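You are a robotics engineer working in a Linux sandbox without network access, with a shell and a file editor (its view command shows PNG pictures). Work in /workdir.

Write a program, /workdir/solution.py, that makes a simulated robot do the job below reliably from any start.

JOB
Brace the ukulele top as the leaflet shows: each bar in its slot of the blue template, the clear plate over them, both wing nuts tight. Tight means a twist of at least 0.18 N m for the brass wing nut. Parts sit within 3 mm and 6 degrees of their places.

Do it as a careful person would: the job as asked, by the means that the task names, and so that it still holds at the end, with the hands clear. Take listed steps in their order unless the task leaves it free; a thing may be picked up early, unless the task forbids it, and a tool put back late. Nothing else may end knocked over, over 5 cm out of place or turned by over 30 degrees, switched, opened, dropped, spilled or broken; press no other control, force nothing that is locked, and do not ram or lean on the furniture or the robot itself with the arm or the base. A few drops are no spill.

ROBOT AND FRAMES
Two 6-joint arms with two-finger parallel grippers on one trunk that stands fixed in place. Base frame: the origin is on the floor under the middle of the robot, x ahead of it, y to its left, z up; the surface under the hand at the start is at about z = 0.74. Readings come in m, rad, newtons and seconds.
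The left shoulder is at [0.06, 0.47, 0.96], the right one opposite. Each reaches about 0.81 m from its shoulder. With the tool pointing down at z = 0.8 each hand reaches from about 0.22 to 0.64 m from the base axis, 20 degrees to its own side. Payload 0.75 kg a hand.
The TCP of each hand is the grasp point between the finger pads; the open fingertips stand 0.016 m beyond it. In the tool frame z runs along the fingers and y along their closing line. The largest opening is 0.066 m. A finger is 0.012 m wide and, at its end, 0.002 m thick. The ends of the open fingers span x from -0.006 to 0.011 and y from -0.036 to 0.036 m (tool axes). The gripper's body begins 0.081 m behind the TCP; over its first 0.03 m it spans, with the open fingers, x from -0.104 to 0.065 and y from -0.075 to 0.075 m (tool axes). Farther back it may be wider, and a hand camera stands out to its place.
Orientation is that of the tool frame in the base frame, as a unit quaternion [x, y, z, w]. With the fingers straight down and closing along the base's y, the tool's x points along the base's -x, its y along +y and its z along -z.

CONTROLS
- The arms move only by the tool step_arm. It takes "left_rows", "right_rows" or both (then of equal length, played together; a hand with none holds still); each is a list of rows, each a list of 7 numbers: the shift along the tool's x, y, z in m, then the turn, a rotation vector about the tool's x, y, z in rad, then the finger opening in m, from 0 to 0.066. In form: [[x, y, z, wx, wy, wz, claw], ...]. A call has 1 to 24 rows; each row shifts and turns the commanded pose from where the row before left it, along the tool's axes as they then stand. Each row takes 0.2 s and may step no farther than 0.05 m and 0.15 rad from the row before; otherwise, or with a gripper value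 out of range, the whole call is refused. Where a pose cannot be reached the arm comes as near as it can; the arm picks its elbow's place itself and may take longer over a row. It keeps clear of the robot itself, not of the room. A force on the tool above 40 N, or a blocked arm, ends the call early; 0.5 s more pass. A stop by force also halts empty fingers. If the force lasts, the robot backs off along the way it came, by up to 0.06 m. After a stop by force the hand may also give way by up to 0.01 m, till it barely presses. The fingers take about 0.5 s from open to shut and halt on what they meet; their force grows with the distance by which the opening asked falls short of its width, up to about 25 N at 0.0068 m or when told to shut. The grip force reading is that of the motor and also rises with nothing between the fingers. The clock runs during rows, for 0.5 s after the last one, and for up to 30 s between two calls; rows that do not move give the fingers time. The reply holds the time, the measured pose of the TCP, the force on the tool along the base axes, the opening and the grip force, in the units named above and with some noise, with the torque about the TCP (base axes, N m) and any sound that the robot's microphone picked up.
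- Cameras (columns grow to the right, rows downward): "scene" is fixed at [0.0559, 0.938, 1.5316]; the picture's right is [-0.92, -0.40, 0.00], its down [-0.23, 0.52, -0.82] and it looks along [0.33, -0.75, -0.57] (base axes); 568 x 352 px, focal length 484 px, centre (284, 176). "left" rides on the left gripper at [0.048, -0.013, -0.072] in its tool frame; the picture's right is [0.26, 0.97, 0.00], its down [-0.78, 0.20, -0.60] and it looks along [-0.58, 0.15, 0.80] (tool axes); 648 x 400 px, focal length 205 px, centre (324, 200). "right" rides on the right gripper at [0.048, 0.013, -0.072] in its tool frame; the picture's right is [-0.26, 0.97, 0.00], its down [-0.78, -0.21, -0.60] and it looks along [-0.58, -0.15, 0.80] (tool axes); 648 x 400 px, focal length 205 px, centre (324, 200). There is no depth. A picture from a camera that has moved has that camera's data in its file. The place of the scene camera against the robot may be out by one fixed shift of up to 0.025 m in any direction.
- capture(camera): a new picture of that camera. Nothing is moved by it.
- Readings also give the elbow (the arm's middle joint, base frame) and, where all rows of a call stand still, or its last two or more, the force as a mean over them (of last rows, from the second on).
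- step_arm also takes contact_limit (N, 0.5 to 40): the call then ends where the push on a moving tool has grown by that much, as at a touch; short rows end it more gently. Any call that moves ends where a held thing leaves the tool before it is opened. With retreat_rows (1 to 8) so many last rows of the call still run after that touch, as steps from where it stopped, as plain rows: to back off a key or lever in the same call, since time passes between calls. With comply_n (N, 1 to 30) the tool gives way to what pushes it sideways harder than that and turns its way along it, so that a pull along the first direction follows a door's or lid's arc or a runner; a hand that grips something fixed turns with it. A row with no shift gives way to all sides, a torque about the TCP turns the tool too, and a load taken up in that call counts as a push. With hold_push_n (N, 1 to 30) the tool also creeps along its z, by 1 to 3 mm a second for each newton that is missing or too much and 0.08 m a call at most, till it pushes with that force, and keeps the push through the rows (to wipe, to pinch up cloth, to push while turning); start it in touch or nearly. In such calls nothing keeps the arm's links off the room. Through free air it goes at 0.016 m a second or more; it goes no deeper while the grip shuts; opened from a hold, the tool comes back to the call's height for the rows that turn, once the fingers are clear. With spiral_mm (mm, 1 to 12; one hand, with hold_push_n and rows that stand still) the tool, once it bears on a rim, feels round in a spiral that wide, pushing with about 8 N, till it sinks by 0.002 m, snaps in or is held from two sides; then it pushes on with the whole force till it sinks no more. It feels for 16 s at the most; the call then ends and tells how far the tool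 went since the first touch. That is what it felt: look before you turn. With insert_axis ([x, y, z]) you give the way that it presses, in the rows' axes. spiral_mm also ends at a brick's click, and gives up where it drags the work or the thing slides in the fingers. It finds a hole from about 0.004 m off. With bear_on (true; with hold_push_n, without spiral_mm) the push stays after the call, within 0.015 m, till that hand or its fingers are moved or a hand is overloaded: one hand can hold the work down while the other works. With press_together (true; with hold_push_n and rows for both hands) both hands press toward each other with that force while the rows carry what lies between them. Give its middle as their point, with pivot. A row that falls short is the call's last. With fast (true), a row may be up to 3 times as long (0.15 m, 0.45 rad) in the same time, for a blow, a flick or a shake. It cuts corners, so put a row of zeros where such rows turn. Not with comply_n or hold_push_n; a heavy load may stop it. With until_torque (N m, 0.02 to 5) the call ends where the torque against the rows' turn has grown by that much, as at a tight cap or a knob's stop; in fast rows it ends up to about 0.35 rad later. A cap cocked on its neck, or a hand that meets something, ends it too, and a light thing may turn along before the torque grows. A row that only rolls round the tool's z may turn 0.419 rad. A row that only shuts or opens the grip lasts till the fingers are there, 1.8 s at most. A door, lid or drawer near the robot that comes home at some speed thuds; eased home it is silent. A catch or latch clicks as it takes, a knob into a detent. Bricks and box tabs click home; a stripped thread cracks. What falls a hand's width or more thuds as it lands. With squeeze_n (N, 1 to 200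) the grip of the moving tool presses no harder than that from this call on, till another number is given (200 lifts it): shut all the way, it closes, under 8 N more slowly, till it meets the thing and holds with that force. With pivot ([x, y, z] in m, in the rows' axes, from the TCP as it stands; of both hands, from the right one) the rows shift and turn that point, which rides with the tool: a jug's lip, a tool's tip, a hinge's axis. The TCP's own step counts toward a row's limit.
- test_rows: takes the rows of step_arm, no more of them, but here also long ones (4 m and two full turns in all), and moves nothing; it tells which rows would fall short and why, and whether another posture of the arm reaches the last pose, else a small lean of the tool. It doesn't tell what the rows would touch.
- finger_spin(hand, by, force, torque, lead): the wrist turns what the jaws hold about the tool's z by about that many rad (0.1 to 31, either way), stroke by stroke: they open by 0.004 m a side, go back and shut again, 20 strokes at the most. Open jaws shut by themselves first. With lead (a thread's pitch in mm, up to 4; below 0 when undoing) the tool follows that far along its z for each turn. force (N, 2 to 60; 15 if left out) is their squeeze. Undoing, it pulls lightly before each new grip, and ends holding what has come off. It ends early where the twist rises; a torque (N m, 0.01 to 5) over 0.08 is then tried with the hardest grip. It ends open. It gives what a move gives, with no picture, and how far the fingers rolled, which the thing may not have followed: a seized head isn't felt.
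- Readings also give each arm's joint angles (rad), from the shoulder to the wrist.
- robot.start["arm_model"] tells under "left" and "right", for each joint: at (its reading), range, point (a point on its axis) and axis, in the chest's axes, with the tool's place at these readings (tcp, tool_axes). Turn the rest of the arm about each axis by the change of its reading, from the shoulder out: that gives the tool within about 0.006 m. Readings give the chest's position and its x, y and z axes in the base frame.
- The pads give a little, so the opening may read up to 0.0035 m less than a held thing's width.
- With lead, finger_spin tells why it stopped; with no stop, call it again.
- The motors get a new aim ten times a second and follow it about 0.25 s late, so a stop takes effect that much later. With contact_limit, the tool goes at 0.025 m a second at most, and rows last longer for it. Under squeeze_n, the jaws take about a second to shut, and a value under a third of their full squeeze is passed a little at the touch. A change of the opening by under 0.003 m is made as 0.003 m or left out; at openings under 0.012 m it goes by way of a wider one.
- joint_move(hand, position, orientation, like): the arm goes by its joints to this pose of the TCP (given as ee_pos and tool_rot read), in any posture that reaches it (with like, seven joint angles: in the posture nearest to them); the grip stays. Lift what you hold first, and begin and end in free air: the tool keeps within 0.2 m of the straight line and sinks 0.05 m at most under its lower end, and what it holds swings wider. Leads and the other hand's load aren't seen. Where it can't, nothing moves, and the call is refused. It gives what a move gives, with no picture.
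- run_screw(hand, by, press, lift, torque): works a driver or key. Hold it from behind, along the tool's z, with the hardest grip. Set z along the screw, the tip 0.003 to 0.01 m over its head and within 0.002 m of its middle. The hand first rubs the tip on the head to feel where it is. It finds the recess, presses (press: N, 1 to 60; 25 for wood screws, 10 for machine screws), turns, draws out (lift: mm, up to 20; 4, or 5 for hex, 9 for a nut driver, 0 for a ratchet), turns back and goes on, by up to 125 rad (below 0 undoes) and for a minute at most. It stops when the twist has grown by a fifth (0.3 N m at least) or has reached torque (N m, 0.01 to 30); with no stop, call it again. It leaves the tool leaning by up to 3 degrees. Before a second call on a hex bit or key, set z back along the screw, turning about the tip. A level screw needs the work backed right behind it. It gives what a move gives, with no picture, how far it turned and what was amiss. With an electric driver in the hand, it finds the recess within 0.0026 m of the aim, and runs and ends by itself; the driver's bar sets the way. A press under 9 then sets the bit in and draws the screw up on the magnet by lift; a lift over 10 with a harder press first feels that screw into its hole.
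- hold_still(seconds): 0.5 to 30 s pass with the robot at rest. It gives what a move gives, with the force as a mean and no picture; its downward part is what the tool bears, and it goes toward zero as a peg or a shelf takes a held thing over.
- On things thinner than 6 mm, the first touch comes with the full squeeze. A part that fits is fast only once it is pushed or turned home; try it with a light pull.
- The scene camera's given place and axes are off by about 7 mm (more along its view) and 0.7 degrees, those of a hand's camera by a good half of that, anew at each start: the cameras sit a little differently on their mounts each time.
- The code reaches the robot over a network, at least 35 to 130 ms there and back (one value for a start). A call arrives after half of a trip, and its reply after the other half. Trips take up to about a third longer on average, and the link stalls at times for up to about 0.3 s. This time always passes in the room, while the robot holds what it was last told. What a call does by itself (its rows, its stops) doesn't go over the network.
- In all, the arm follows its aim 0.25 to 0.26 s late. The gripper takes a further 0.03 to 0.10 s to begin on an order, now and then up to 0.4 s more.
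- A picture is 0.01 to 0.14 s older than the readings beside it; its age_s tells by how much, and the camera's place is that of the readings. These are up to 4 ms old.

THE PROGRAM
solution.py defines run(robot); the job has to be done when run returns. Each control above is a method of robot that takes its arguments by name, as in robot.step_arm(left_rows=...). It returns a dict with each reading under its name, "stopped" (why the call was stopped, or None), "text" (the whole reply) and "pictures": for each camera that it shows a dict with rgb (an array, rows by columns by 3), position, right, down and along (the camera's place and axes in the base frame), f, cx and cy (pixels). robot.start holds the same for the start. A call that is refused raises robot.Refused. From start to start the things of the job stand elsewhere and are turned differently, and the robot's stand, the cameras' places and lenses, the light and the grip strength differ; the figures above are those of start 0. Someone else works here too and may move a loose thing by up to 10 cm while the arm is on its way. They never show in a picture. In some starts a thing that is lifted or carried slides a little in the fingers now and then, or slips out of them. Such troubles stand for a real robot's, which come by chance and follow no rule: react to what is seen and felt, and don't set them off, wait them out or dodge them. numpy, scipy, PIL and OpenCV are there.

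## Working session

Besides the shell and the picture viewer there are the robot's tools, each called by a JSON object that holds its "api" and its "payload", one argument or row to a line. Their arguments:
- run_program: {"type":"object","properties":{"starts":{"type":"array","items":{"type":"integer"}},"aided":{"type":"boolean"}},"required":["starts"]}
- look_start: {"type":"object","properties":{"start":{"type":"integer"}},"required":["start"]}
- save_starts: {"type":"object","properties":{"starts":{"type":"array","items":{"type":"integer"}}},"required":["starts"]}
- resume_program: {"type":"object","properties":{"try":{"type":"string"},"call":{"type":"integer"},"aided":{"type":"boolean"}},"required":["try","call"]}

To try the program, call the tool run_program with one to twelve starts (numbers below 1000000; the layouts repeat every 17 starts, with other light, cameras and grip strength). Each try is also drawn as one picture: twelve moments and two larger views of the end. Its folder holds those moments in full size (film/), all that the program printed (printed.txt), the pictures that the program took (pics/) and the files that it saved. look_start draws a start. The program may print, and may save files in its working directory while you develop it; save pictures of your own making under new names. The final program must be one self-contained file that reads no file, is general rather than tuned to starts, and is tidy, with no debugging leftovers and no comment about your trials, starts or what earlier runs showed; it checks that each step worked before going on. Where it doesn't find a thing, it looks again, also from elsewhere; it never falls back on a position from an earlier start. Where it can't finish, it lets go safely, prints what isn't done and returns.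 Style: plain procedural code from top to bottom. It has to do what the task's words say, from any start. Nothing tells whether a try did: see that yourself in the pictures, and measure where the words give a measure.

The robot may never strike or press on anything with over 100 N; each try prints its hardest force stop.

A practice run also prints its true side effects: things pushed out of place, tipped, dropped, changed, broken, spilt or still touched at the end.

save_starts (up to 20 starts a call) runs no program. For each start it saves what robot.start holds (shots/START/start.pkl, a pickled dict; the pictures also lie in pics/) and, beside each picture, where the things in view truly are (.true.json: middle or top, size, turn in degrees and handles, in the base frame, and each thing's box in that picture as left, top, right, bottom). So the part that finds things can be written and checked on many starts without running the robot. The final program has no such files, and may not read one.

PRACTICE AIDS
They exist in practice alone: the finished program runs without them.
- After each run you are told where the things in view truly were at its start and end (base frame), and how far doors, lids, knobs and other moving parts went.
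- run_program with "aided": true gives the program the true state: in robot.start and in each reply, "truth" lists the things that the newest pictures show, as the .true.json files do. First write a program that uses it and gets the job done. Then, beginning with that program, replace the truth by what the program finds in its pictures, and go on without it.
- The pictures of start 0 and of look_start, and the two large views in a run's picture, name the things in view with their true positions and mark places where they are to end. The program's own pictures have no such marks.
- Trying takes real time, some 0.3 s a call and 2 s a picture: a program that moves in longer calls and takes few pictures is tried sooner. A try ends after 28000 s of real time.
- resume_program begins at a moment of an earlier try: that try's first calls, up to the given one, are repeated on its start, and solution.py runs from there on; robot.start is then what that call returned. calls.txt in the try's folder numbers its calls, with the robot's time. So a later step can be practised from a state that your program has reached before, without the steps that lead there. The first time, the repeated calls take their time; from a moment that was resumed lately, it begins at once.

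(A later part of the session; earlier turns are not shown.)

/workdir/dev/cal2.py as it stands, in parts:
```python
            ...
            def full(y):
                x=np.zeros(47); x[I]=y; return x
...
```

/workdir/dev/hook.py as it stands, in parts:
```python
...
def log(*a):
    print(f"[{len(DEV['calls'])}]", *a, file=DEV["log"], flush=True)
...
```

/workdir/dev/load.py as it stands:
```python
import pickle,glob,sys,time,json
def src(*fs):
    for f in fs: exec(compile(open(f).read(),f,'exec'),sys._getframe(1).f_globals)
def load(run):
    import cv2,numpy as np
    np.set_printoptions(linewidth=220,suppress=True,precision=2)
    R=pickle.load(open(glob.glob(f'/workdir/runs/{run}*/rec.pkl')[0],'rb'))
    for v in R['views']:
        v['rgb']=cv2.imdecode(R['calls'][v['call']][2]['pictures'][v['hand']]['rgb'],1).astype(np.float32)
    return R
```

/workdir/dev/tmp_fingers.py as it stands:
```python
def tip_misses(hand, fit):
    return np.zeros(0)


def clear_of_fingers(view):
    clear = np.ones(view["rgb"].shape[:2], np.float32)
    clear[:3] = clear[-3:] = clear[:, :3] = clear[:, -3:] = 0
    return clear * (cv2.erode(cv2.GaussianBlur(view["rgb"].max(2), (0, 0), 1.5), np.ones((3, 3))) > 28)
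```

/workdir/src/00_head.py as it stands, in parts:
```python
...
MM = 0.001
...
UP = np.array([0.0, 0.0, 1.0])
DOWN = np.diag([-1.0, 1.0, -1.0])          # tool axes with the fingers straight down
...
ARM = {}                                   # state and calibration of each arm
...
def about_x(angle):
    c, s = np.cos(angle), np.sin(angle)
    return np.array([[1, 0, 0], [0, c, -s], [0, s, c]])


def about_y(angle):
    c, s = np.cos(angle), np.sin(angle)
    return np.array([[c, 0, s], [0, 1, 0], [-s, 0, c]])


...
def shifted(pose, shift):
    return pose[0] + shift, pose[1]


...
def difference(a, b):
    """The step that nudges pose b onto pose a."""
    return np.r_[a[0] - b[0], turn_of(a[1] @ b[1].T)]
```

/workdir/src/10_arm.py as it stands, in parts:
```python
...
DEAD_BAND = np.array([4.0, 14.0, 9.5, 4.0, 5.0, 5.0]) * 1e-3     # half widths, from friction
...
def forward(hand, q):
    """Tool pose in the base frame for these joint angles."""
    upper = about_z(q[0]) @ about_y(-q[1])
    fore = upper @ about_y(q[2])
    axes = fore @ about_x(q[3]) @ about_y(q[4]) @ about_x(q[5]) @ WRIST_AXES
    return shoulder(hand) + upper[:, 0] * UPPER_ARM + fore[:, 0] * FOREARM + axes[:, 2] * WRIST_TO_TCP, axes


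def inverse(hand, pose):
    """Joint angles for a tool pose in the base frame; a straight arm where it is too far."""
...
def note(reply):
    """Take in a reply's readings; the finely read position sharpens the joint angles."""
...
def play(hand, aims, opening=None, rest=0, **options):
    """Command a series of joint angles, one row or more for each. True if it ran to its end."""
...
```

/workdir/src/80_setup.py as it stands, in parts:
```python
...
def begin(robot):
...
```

```bash
cd /workdir; cat > /tmp/k.py <<'E'
exec(open('dev/load.py').read()); src('src/00_head.py','src/10_arm.py')
import matplotlib
E
python3 /tmp/k.py 2>&1 | tail -1; cat > /tmp/k.py <<'E'
exec(open('dev/load.py').read()); src('src/00_head.py','src/10_arm.py')
np.set_printoptions(linewidth=220,suppress=True,precision=2)
O=pickle.load(open('runs/007_start0/out.pkl','rb')); ARM.update(left={},right={})
def J6(h,q):
    a=forward(h,q); return np.array([difference(forward(h,q+e),a) for e in np.eye(6)*1e-6]).T/1e-6
E=[];T=[];Q=[];C=[]
for t,qc,r in O:
    note({**r,**{k.replace('left','right'):v for k,v in r.items()}}); q=ARM['left']['q']
    E.append((qc-q)*1e3); T.append(-J6('left',q).T@np.r_[r['left_ft_force'],r['left_torque']]); Q.append(q*1e3); C.append(qc*1e3)
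E,T,Q,C=map(np.array,(E,T,Q,C))
for sl in (slice(0,80),slice(80,160)):
  for j in range(6):
    a=np.polyfit(E[sl,j],T[sl,j],1); print(j,a*[1000,1],'resid',np.std(T[sl,j]-np.polyval(a,E[sl,j])).round(2),'T range',T[sl,j].min().round(2),T[sl,j].max().round(2),'E range',E[sl,j].min().round(1),E[sl,j].max().round(1))
im=np.full((900,1600,3),255,np.uint8)
for k,j in enumerate((0,1,2,4)):
    for A,col,sc in ((C,(0,0,0),1),(Q,(0,0,255),1),(T,(255,0,0),{0:5,1:10,2:15,4:40}[j])):
        for sl in (slice(0,80),slice(80,160)):
            y=(A[sl,j]-(C[sl,j][0] if A is not T else 0))*sc
            cv2.polylines(im,[np.c_[np.arange(160)[sl]*10,150+k*220-y*3].astype(np.int32)],False,col,1,cv2.LINE_AA)
cv2.imwrite('v/a.png',im)
E
python3 /tmp/k.py
```

```text
ModuleNotFoundError: No module named 'matplotlib'
0 [52.62  0.08] resid 0.27 T range -0.59 0.85 E range -2.7 4.1
1 [34.84 -0.25] resid 0.59 T range -1.58 1.23 E range -5.9 26.3
2 [77.33 -0.67] resid 1.34 T range -2.86 2.4 E range -5.2 14.7
3 [14.09  0.04] resid 0.12 T range -0.28 0.38 E range -2.9 2.0
4 [105.11   0.79] resid 0.8 T range -1.67 1.81 E range -17.1 -0.2
5 [0.41 0.  ] resid 0.03 T range -0.06 0.07 E range -5.9 3.1
0 [46.95 -0.01] resid 0.31 T range -0.83 0.64 E range -4.4 5.2
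1 [26.47 -0.33] resid 0.83 T range -1.68 1.76 E range -1.0 37.3
2 [48.18 -0.7 ] resid 1.66 T range -3.06 2.74 E range 3.7 19.8
3 [-2.62  0.  ] resid 0.09 T range -0.24 0.21 E range -4.6 5.7
4 [181.32   1.93] resid 0.95 T range -2.38 2.03 E range -18.0 -0.7
5 [-0.07 -0.  ] resid 0.03 T range -0.09 0.06 E range -6.3 5.7
```

View /workdir/v/a.png

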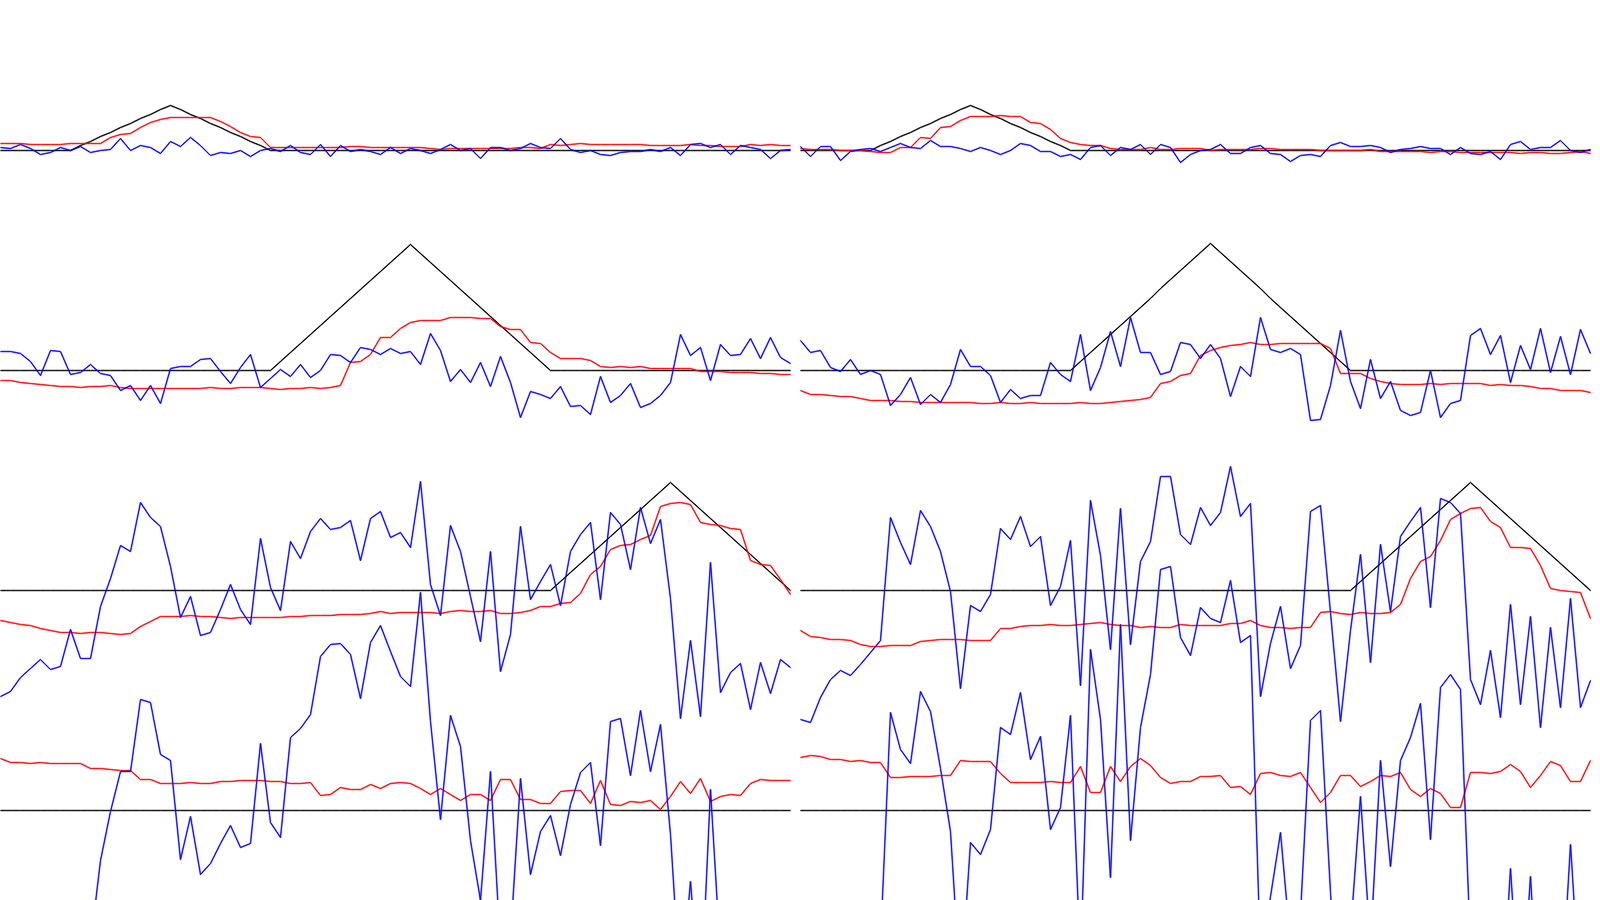

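```bash
cd /workdir; cat > dev/exp2.py <<'E'
def run(robot):
    begin(robot); h="left"; B=DEAD_BAND
    for p,Rr in (([0.40,0.14,0.88],DOWN),([0.53,0.10,0.88],about_y(-0.3)@about_x(-0.2)@DOWN)):
        q=inverse(h,(np.array(p),Rr)); play(h,[q])
        sg=np.array([1,-1,1,1,1,1]); rng=np.random.default_rng(0)
        for name in ("back","backslow","dither","ditherfast","lift"):
            g=np.array(p); aim=(g.copy(),Rr); E=[]
            for i in range(6):
                c=inverse(h,aim)
                if name=="back": A=[c-sg*3*B,c-sg*3*B,c-sg*B,c]
                if name=="backslow": A=[c-sg*3*B,c-sg*3*B]+[c-sg*B*t for t in (1,.75,.5,.25,0)]
                if name=="dither": A=[c+sg*B*t for t in (2,2,-1.7,-1.7,1.4,1.4,-1.1,-1.1,.8,.8,0)]
                if name=="ditherfast": A=[c+sg*B*t for t in (3,-2.5,2,-1.6,1.2,-.8,0)]
                if name=="lift": A=[inverse(h,shifted(aim,t*MM*UP)) for t in (25,25,10,5,0)]
                play(h,A); e=forward(h,ARM[h]["q"])[0]-g; E.append(e*1000)
                aim=shifted(aim,-e*(1 if i==0 else 0.6))
            log(name,np.round(E,1).tolist())
E
cat src/00_head.py src/10_arm.py src/20_sight.py dev/tmp_fingers.py src/80_setup.py dev/exp2.py dev/hook.py > solution.py
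```

```text
(no output)
```

{"api": "run_program", "payload": {
  "starts": [0,5],
  "aided": true
}}

```text
start 0: the program ran to its end; ended at 130 s after 62 calls; force stops 0; side effects: none; picture: runs/009_start0/film.png
truly, at the start (base frame, m): long cross bar middle [0.618, 0.173, 0.753], turned -90.0 degrees; short cross bar middle [0.573, 0.173, 0.753], turned -90.0 degrees; long brace middle [0.52, 0.203, 0.753], turned 81.0 degrees; long brace middle [0.483, 0.173, 0.753], turned -90.0 degrees; long brace middle [0.438, 0.173, 0.753], turned -90.0 degrees; short brace middle [0.393, 0.173, 0.753], turned -90.0 degrees; short brace middle [0.316, 0.182, 0.753], turned 59.0 degrees; clear clamping plate middle [0.588, -0.065, 0.76], turned -90.0 degrees; brass wing nut middle [0.341, -0.271, 0.755], turned -61.0 degrees; brass wing nut middle [0.612, -0.258, 0.755], turned 76.0 degrees; bracing jig middle [0.413, -0.065, 0.777], turned -90.0 degrees; green job board middle [0.473, -0.035, 0.743], turned -90.0 degrees; fret wax bottle middle [0.383, 0.275, 0.766], turned -90.0 degrees; fretboard oil bottle middle [0.458, 0.275, 0.78], turned -90.0 degrees; string cleaner bottle middle [0.528, 0.275, 0.782], turned -90.0 degrees; guitar polish bottle middle [0.603, 0.275, 0.79], turned -90.0 degrees
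truly, at the end (base frame, m): long cross bar middle [0.618, 0.173, 0.753], turned -90.0 degrees; short cross bar middle [0.573, 0.173, 0.753], turned -90.0 degrees; long brace middle [0.52, 0.203, 0.753], turned 81.0 degrees; long brace middle [0.483, 0.173, 0.753], turned -90.0 degrees; long brace middle [0.438, 0.173, 0.753], turned -90.0 degrees; short brace middle [0.393, 0.173, 0.753], turned -90.0 degrees; short brace middle [0.316, 0.182, 0.753], turned 59.0 degrees; clear clamping plate middle [0.588, -0.065, 0.76], turned -90.0 degrees; brass wing nut middle [0.341, -0.271, 0.755], turned -61.0 degrees; brass wing nut middle [0.612, -0.258, 0.755], turned 76.0 degrees; green job board middle [0.473, -0.035, 0.743], turned -90.0 degrees; string cleaner bottle middle [0.528, 0.275, 0.782], turned -90.0 degrees; guitar polish bottle middle [0.603, 0.275, 0.79], turned -90.0 degrees; fretboard oil bottle middle [0.458, 0.275, 0.78], turned -90.0 degrees; bracing jig middle [0.413, -0.065, 0.777], turned -90.0 degrees; bracing leaflet middle [0.753, -0.035, 0.873], turned -90.0 degrees

start 5: the program ran to its end; ended at 127 s after 62 calls; force stops 0; side effects: none; picture: runs/009_start5/film.png
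truly, at the start (base frame, m): long cross bar middle [0.618, 0.223, 0.753], turned -90.0 degrees; short cross bar middle [0.436, 0.214, 0.753], turned 86.0 degrees; long brace middle [0.547, 0.219, 0.753], turned 28.0 degrees; long brace middle [0.483, 0.223, 0.753], turned -90.0 degrees; long brace middle [0.392, 0.241, 0.753], turned 109.0 degrees; short brace middle [0.308, 0.294, 0.751], turned 75.0 degrees; short brace middle [0.288, -0.021, 0.746], turned -83.0 degrees; clear clamping plate middle [0.588, -0.015, 0.76], turned -90.0 degrees; brass wing nut middle [0.343, -0.213, 0.755], turned -33.0 degrees; brass wing nut middle [0.47, -0.277, 0.746], turned -179.0 degrees; bracing jig middle [0.413, -0.015, 0.777], turned -90.0 degrees; fret wax bottle middle [0.383, 0.325, 0.766], turned -90.0 degrees; green job board middle [0.473, 0.015, 0.743], turned -90.0 degrees; fretboard oil bottle middle [0.458, 0.325, 0.78], turned -90.0 degrees; string cleaner bottle middle [0.528, 0.325, 0.782], turned -90.0 degrees; guitar polish bottle middle [0.603, 0.325, 0.79], turned -90.0 degrees
truly, at the end (base frame, m): long cross bar middle [0.618, 0.223, 0.753], turned -90.0 degrees; short cross bar middle [0.436, 0.214, 0.753], turned 86.0 degrees; long brace middle [0.547, 0.219, 0.753], turned 28.0 degrees; long brace middle [0.483, 0.223, 0.753], turned -90.0 degrees; long brace middle [0.392, 0.241, 0.753], turned 109.0 degrees; short brace middle [0.308, 0.294, 0.751], turned 75.0 degrees; short brace middle [0.288, -0.021, 0.746], turned -83.0 degrees; clear clamping plate middle [0.588, -0.015, 0.76], turned -90.0 degrees; brass wing nut middle [0.343, -0.213, 0.755], turned -33.0 degrees; brass wing nut middle [0.47, -0.277, 0.746], turned -179.0 degrees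; green job board middle [0.473, 0.015, 0.743], turned -90.0 degrees; bracing jig middle [0.413, -0.015, 0.777], turned -90.0 degrees; bracing leaflet middle [0.753, 0.015, 0.873], turned -90.0 degrees; string cleaner bottle middle [0.528, 0.325, 0.782], turned -90.0 degrees; guitar polish bottle middle [0.603, 0.325, 0.79], turned -90.0 degrees; fretboard oil bottle middle [0.458, 0.325, 0.78], turned -90.0 degrees
```

```bash
cd /workdir; cat runs/009*/log.txt | tr -d ' '
```

```text
[7]back[[4.8,-1.2,4.7],[-2.3,-1.5,-0.6],[-0.4,-0.8,1.0],[-3.7,0.3,-0.8],[1.7,-0.6,0.1],[0.1,-1.4,2.0]]
[13]backslow[[1.9,-2.5,4.5],[-0.7,-0.4,1.1],[-0.1,1.0,-1.2],[-1.1,-0.3,0.9],[0.2,1.0,0.2],[-0.5,-0.6,0.7]]
[19]dither[[1.9,-0.1,-4.8],[-2.0,3.3,-1.9],[0.3,-0.5,2.7],[-2.0,0.9,-1.7],[-0.0,-0.2,-1.3],[0.4,0.5,1.1]]
[25]ditherfast[[0.6,1.0,-3.9],[-0.2,-0.1,-0.4],[1.8,-0.9,3.4],[-0.9,1.4,0.7],[-0.2,-0.9,-3.3],[-1.8,3.3,-3.9]]
[31]lift[[2.6,-1.0,5.6],[-0.0,1.0,-0.8],[-1.2,0.1,0.6],[-1.6,0.4,-1.4],[0.4,-1.2,0.2],[0.3,-0.4,-0.5]]
[38]back[[1.5,-2.0,7.9],[2.6,-0.4,-2.2],[-0.2,0.2,0.2],[-3.4,-0.2,0.1],[1.3,-1.1,-1.3],[-0.1,0.2,-0.7]]
[44]backslow[[1.6,-1.5,6.2],[-1.3,0.0,-2.1],[0.2,-0.6,0.6],[0.4,0.8,1.1],[-0.0,0.3,-0.5],[0.5,-0.0,2.0]]
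[50]dither[[-0.5,3.1,-9.5],[-0.8,1.6,-0.4],[-1.0,0.2,1.6],[0.9,-2.4,1.8],[2.8,0.0,1.9],[-0.6,2.3,1.1]]
[56]ditherfast[[0.9,1.8,-4.2],[0.3,1.0,-0.1],[-0.2,-2.4,0.6],[0.2,1.8,0.4],[-1.9,0.0,-1.3],[1.4,-1.0,-1.6]]
[62]lift[[2.0,-0.7,1.7],[-0.3,1.1,2.4],[0.4,0.2,3.1],[-0.8,1.1,-1.1],[0.1,0.3,1.7],[1.3,-0.9,1.5]]
[62]realtime180.00503826141357
[7]back[[-0.3,-3.7,7.4],[1.3,0.1,-1.6],[1.0,1.0,1.1],[0.3,-0.4,0.3],[-0.7,-1.1,-2.2],[2.8,-0.3,2.2]]
[13]backslow[[0.3,-3.8,5.9],[0.9,-0.5,0.3],[0.7,1.1,-0.8],[-1.4,1.2,-1.4],[-0.9,0.1,0.8],[0.7,-1.2,0.3]]
[19]dither[[-0.4,1.5,-7.3],[-0.7,-1.5,4.3],[-0.9,-1.2,3.3],[2.2,2.7,0.2],[-0.9,0.2,-2.8],[1.1,-4.0,2.3]]
[25]ditherfast[[0.5,0.9,-4.4],[-1.0,-2.5,4.8],[1.3,1.9,0.2],[-0.9,-0.7,-2.2],[-0.3,0.5,-2.2],[-1.0,-0.6,3.6]]
[31]lift[[0.3,-1.4,5.0],[-0.2,-0.5,0.8],[0.6,-0.7,-1.2],[-0.0,0.1,1.6],[-0.1,0.2,-1.0],[0.2,-0.0,0.6]]
[38]back[[-0.1,-4.2,2.6],[2.1,2.8,1.3],[-0.1,0.2,-2.3],[-1.1,-1.1,2.6],[-0.9,-0.4,0.4],[0.8,0.4,2.2]]
[44]backslow[[-0.2,-3.2,5.2],[-1.0,-1.2,-0.7],[0.7,1.8,0.8],[0.5,0.3,-0.3],[-0.2,1.3,0.5],[-1.2,0.6,-1.1]]
[50]dither[[-1.6,3.5,-6.9],[1.9,2.8,-4.3],[-1.1,-3.5,6.3],[1.2,-2.3,-0.3],[-1.8,1.7,-0.6],[1.5,-2.1,1.0]]
[56]ditherfast[[-1.1,2.3,-3.9],[2.2,-1.9,2.5],[-0.2,0.8,-2.8],[1.3,0.5,-2.5],[1.1,-1.2,3.9],[-0.4,1.0,-2.1]]
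[62]lift[[0.5,-0.1,-0.0],[0.5,0.1,1.9],[0.5,0.1,3.0],[0.3,0.3,2.8],[-0.9,1.0,-1.0],[-0.1,0.5,1.5]]
[62]realtime172.2498128414154
```

```bash
cd /workdir && ls -la . src dev runs && wc -l src/* dev/*.py
```

```text
.:
total 68
drwxr-xr-x  9 agent agent  4096 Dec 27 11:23 .
drwxr-xr-x 22 root  root   4096 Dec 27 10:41 ..
drwxr-xr-x  2 agent agent  4096 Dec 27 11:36 dev
drwxr-xr-x  2 agent agent  4096 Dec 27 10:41 pics
drwxr-xr-x 11 agent agent  4096 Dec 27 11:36 runs
drwxr-xr-x 29 agent agent  4096 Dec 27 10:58 shots
-rw-r--r--  1 agent agent 26454 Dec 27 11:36 solution.py
drwxr-xr-x  2 agent agent  4096 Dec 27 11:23 src
drwxr-xr-x  3 agent agent  4096 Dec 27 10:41 start0
drwxr-xr-x  2 agent agent  4096 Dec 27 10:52 v

dev:
total 73436
drwxr-xr-x 2 agent agent     4096 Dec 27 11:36 .
drwxr-xr-x 9 agent agent     4096 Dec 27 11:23 ..
-rw-r--r-- 1 agent agent 75132239 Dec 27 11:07 ba.pkl
-rw-r--r-- 1 agent agent     6128 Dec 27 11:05 ba.py
-rw-r--r-- 1 agent agent     1775 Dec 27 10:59 base0.py
-rw-r--r-- 1 agent agent     2523 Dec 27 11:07 cal.py
-rw-r--r-- 1 agent agent     2182 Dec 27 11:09 cal2.py
-rw-r--r-- 1 agent agent      763 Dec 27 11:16 ctl.py
-rw-r--r-- 1 agent agent     4001 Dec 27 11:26 exp1.py
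-rw-r--r-- 1 agent agent     1069 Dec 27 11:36 exp2.py
-rw-r--r-- 1 agent agent     1629 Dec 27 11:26 hook.py
-rw-r--r-- 1 agent agent     1011 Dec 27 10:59 kin.py
-rw-r--r-- 1 agent agent     1028 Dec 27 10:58 layouts.py
-rw-r--r-- 1 agent agent      458 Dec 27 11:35 load.py
-rw-r--r-- 1 agent agent      303 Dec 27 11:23 tmp_fingers.py
-rw-r--r-- 1 agent agent      708 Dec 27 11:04 util.py

runs:
total 44
drwxr-xr-x 11 agent agent 4096 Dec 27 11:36 .
drwxr-xr-x  9 agent agent 4096 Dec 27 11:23 ..
drwxr-xr-x  3 agent agent 4096 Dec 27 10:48 002_start1
drwxr-xr-x  4 agent agent 4096 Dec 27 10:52 003_start0
drwxr-xr-x  4 agent agent 4096 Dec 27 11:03 005_start0
drwxr-xr-x  4 agent agent 4096 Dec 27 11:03 005_start5
drwxr-xr-x  4 agent agent 4096 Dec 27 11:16 006_start0
drwxr-xr-x  4 agent agent 4096 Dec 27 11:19 007_start0
drwxr-xr-x  4 agent agent 4096 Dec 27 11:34 008_start0
drwxr-xr-x  4 agent agent 4096 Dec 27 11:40 009_start0
drwxr-xr-x  4 agent agent 4096 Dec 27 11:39 009_start5

src:
total 36
drwxr-xr-x 2 agent agent  4096 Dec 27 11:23 .
drwxr-xr-x 9 agent agent  4096 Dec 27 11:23 ..
-rw-r--r-- 1 agent agent  2196 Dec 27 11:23 00_head.py
-rw-r--r-- 1 agent agent  7577 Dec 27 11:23 10_arm.py
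-rw-r--r-- 1 agent agent 12151 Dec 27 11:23 20_sight.py
-rw-r--r-- 1 agent agent  1529 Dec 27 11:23 80_setup.py
   83 src/00_head.py
  178 src/10_arm.py
  232 src/20_sight.py
   35 src/80_setup.py
   99 dev/ba.py
   35 dev/base0.py
   41 dev/cal.py
   29 dev/cal2.py
   18 dev/ctl.py
   53 dev/exp1.py
   17 dev/exp2.py
   32 dev/hook.py
   24 dev/kin.py
   20 dev/layouts.py
   10 dev/load.py
   10 dev/tmp_fingers.py
   14 dev/util.py
  930 total
```

```bash
cd /workdir && cat src/00_head.py src/10_arm.py
```

```text
"""Brace the ukulele top: seven bars into their slots, the clear plate, two wing nuts.

Lengths are in metres. "World" is the jig's own frame: origin on the table under the
jig's middle, y along the instrument toward its lower bout, z up.
"""
import cv2
import numpy as np
from scipy import ndimage
from scipy.interpolate import CubicSpline
from scipy.optimize import least_squares
from scipy.spatial.transform import Rotation

MM = 0.001
DEG = np.pi / 180
UP = np.array([0.0, 0.0, 1.0])
DOWN = np.diag([-1.0, 1.0, -1.0])          # tool axes with the fingers straight down
HANDS = ("left", "right")
SIDE = {"left": 1, "right": -1}
OTHER = {"left": "right", "right": "left"}
WIDE = 0.066                               # largest finger opening

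JOB = {}                                   # the robot and what is known of the work
ARM = {}                                   # state and calibration of each arm


def turn(vector):
    return cv2.Rodrigues(np.asarray(vector, float))[0]


def turn_of(matrix):
    return Rotation.from_matrix(matrix).as_rotvec()


def about_x(angle):
    c, s = np.cos(angle), np.sin(angle)
    return np.array([[1, 0, 0], [0, c, -s], [0, s, c]])


def about_y(angle):
    c, s = np.cos(angle), np.sin(angle)
    return np.array([[c, 0, s], [0, 1, 0], [-s, 0, c]])


def about_z(angle):
    c, s = np.cos(angle), np.sin(angle)
    return np.array([[c, -s, 0], [s, c, 0], [0, 0, 1]])


def norm(vectors):
    return np.linalg.norm(vectors, axis=-1)


def unit(vectors):
    return vectors / (norm(vectors)[..., None] + 1e-12)


def compose(a, b):
    """Pose b, given in frame a, expressed in a's parent. A pose is (position, axes)."""
    return a[0] + a[1] @ b[0], a[1] @ b[1]


def invert(pose):
    return -pose[1].T @ pose[0], pose[1].T


def carry(pose, points):
    return pose[0] + points @ pose[1].T


def shifted(pose, shift):
    return pose[0] + shift, pose[1]


def nudged(pose, step):
    """A pose shifted by step[:3] and turned about its own origin by step[3:]."""
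    return pose[0] + step[:3], turn(step[3:]) @ pose[1]


def difference(a, b):
    """The step that nudges pose b onto pose a."""
    return np.r_[a[0] - b[0], turn_of(a[1] @ b[1].T)]


# ---------------------------------------------------------------- the arms

UPPER_ARM, FOREARM, WRIST_TO_TCP = 0.3059, 0.3000, 0.1997
ELBOW_CRANK = 0.1974
WRIST_AXES = np.array([[0.0, 0, 1], [0, 1, 0], [-1, 0, 0]])
# Joints: waist, upper arm's rise, elbow's bend, forearm roll, wrist pitch, wrist roll.
JOINT_LOW = np.array([-2.9, 0.19, 0.25, -2.0, 0.22, -2.95])
JOINT_HIGH = np.array([2.9, 2.2, 2.5, 2.0, 2.12, 2.95])
DEAD_BAND = np.array([4.0, 14.0, 9.5, 4.0, 5.0, 5.0]) * 1e-3     # half widths, from friction
DROOP = np.array([0.0, 6.0, 0.0, 0.0, -4.0, 0.0]) * 1e-3

# Calibration: joint offsets, give under gravity, camera mount, pose of the jig.
OFFSET, GIVE, MOUNT, STAND = slice(0, 6), slice(6, 8), slice(8, 14), slice(14, 20)
PRIOR = np.r_[1e-4, [3 * DEG] * 5, 0.02, 0.02, [4 * MM] * 3, [0.35 * DEG] * 3,
              0.03, 0.03, 0.008, 0.7 * DEG, 0.7 * DEG, 5 * DEG]


def shoulder(hand):
    return np.array([0.06, 0.47 * SIDE[hand], 0.96])


def forward(hand, q):
    """Tool pose in the base frame for these joint angles."""
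    upper = about_z(q[0]) @ about_y(-q[1])
    fore = upper @ about_y(q[2])
    axes = fore @ about_x(q[3]) @ about_y(q[4]) @ about_x(q[5]) @ WRIST_AXES
    return shoulder(hand) + upper[:, 0] * UPPER_ARM + fore[:, 0] * FOREARM + axes[:, 2] * WRIST_TO_TCP, axes


def inverse(hand, pose):
    """Joint angles for a tool pose in the base frame; a straight arm where it is too far."""
    d = pose[0] - WRIST_TO_TCP * pose[1][:, 2] - shoulder(hand)
    waist = np.arctan2(d[1], d[0])
    bend = np.arccos(np.clip((d @ d - UPPER_ARM ** 2 - FOREARM ** 2) / (2 * UPPER_ARM * FOREARM), -1, 1))
    rise = np.arctan2(d[2], np.hypot(d[0], d[1])) + np.arctan2(FOREARM * np.sin(bend), UPPER_ARM + FOREARM * np.cos(bend))
    rest = (about_z(waist) @ about_y(bend - rise)).T @ pose[1]
    pitch = np.arccos(np.clip(rest[0, 2], -1, 1))
    roll = np.arctan2(rest[1, 2], -rest[2, 2])
    rest = (about_x(roll) @ about_y(pitch)).T @ rest
    return np.array([waist, rise, bend, roll, pitch, np.arctan2(rest[2, 1], rest[1, 1])])


def joint_errors(q, fit):
    """True joint angles less the ones that are read."""
    errors = fit[OFFSET].copy()
    errors[1] += fit[GIVE][0] * (np.cos(q[1]) - 0.8)
    errors[2] += fit[GIVE][1] * (np.cos(q[2] - q[1]) - 0.9)
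    return errors


def jig_in_base(fit):
    return nudged(JOB["jig"], fit[STAND])


def tool_at(hand, q, fit=None):
    """True tool pose in the world for these joint readings."""
    fit = ARM[hand]["fit"] if fit is None else fit
    return compose(invert(jig_in_base(fit)), forward(hand, q + joint_errors(q, fit)))


def joints_for(hand, pose):
    """The joint readings at which the tool truly has this pose in the world."""
    fit = ARM[hand]["fit"]
    q = inverse(hand, compose(jig_in_base(fit), pose))
    return q - joint_errors(q, fit)


def tool(hand):
    return tool_at(hand, ARM[hand]["q"])


def within_limits(q):
    return bool(np.all(q > JOINT_LOW) and np.all(q < JOINT_HIGH))


def reachable(hand, pose):
    return within_limits(joints_for(hand, pose))


def position_jacobian(hand, q):
    here = forward(hand, q)[0]
    return np.array([forward(hand, q + step)[0] - here for step in np.eye(6) * 1e-6]).T / 1e-6


def note(reply):
    """Take in a reply's readings; the finely read position sharpens the joint angles."""
    for hand in HANDS:
        a, mirror = reply[hand + "_joint angles"], -SIDE[hand]
        q = np.array([mirror * a[0], np.pi / 2 - ELBOW_CRANK - a[1], a[3] - ELBOW_CRANK, mirror * a[4], a[5], mirror * a[6]])
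        jac = position_jacobian(hand, q)
        q += np.linalg.solve(jac.T @ jac + 0.04 * np.eye(6), jac.T @ (reply[hand + "_ee_pos"] - forward(hand, q)[0]))
        ARM[hand].update(q=q, gap=reply[hand + "_finger_gap"], force=np.array(reply[hand + "_ft_force"]),
                         torque=np.array(reply[hand + "_torque"]))
    return reply


def take_over(hand):
    """Start from where the arm stands, after the robot has set the commanded pose itself."""
    arm = ARM[hand]
    arm.update(command=forward(hand, arm["q"]), goal=arm["q"].copy(), push=np.zeros(6), way=np.zeros(6))


def play(hand, aims, opening=None, rest=0, **options):
    """Command a series of joint angles, one row or more for each. True if it ran to its end."""
    arm = ARM[hand]
    arm["opening"] = float(np.clip(arm["opening"] if opening is None else opening, 0, WIDE))
    rows = []
    for aim in list(aims) + list(aims[-1:]) * rest:
        (start, axes), end = arm["command"], forward(hand, aim)
        shift, spin = end[0] - start, turn_of(axes.T @ end[1])
        count = int(max(norm(shift) / 0.049, norm(spin) / 0.149)) + 1
        for _ in range(count):
            rows.append([*map(float, axes.T @ shift / count), *map(float, spin / count), arm["opening"]])
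            axes = axes @ turn(spin / count)
        arm["command"] = end
    for first in range(0, len(rows), 24):
        reply = note(JOB["robot"].step_arm(**{hand + "_rows": rows[first:first + 24]}, **options))
        if reply["stopped"]:
            take_over(hand)
            return False
    return True


def follow(hand, path, opening=None, rest=0, **options):
    """Lead the joints along a path, aiming past it by the friction that holds each back."""
    arm = ARM[hand]
    aims = []
    for q in path:
        way = np.sign(q - arm["goal"]) * (abs(q - arm["goal"]) > 0.4e-3)
        turned = (way != 0) & (way != arm["way"])
        arm["push"] = np.where(turned, way * DEAD_BAND + arm["droop"], arm["push"])
        arm["way"] = np.where(turned, way, arm["way"])
        arm["goal"] = q
        aims.append(q + arm["push"])
    return play(hand, aims, opening, rest, **options)


def line(hand, pose, pace=0.03):
    """Joint path along the straight line from the tool's present goal to a pose."""
    start = tool_at(hand, ARM[hand]["goal"])
    step = difference(pose, start)
    count = int(max(norm(step[:3]) / pace, norm(step[3:]) / (4 * pace))) + 1
    return [joints_for(hand, nudged(start, step * (i + 1) / count)) for i in range(count)]


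def glide(hand, pose, opening=None, pace=0.03, rest=0):
    return follow(hand, line(hand, pose, pace), opening, rest)


def set_fingers(hand, opening, rest=1, **options):
    arm = ARM[hand]
    return play(hand, [arm["goal"] + arm["push"]], opening, rest, **options)


def settle(hand, pose, tolerance=0.5 * MM, tries=8, lever=0.06):
    """Bring the measured pose onto the given one in free air. Returns the miss that is left."""
    arm = ARM[hand]
    arm["goal"] = joints_for(hand, pose)
    for attempt in range(tries + 1):
        error = difference(pose, tool(hand))
        miss = max(norm(error[:3]), lever * norm(error[3:]))
        if miss < tolerance or attempt == tries:
            return miss
        need = arm["goal"] - arm["q"]
        need[3:] *= abs(need[3:]) * lever > 0.5 * tolerance
        jac = position_jacobian(hand, arm["q"])
        gap = forward(hand, arm["goal"])[0] - forward(hand, arm["q"])[0] - jac[:, 3:] @ need[3:]
        need[:3] = np.linalg.solve(jac[:, :3].T @ jac[:, :3] + 2e-4 * np.eye(3), jac[:, :3].T @ gap)
        need[:3] *= abs(need[:3]) * norm(jac[:, :3].T) > 0.4 * tolerance
        way = np.sign(need)
        turned = (way != 0) & (way != arm["way"])
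        across = np.where(arm["way"] == 0, 0.7, 1.3) * way * DEAD_BAND
        arm["push"] = arm["push"] + np.where(turned, across + 0.5 * need, 0.8 * need + 0.4e-3 * way)
        arm["way"] = np.where(turned, way, arm["way"])
        if not play(hand, [arm["goal"] + arm["push"]]):
            return miss
```

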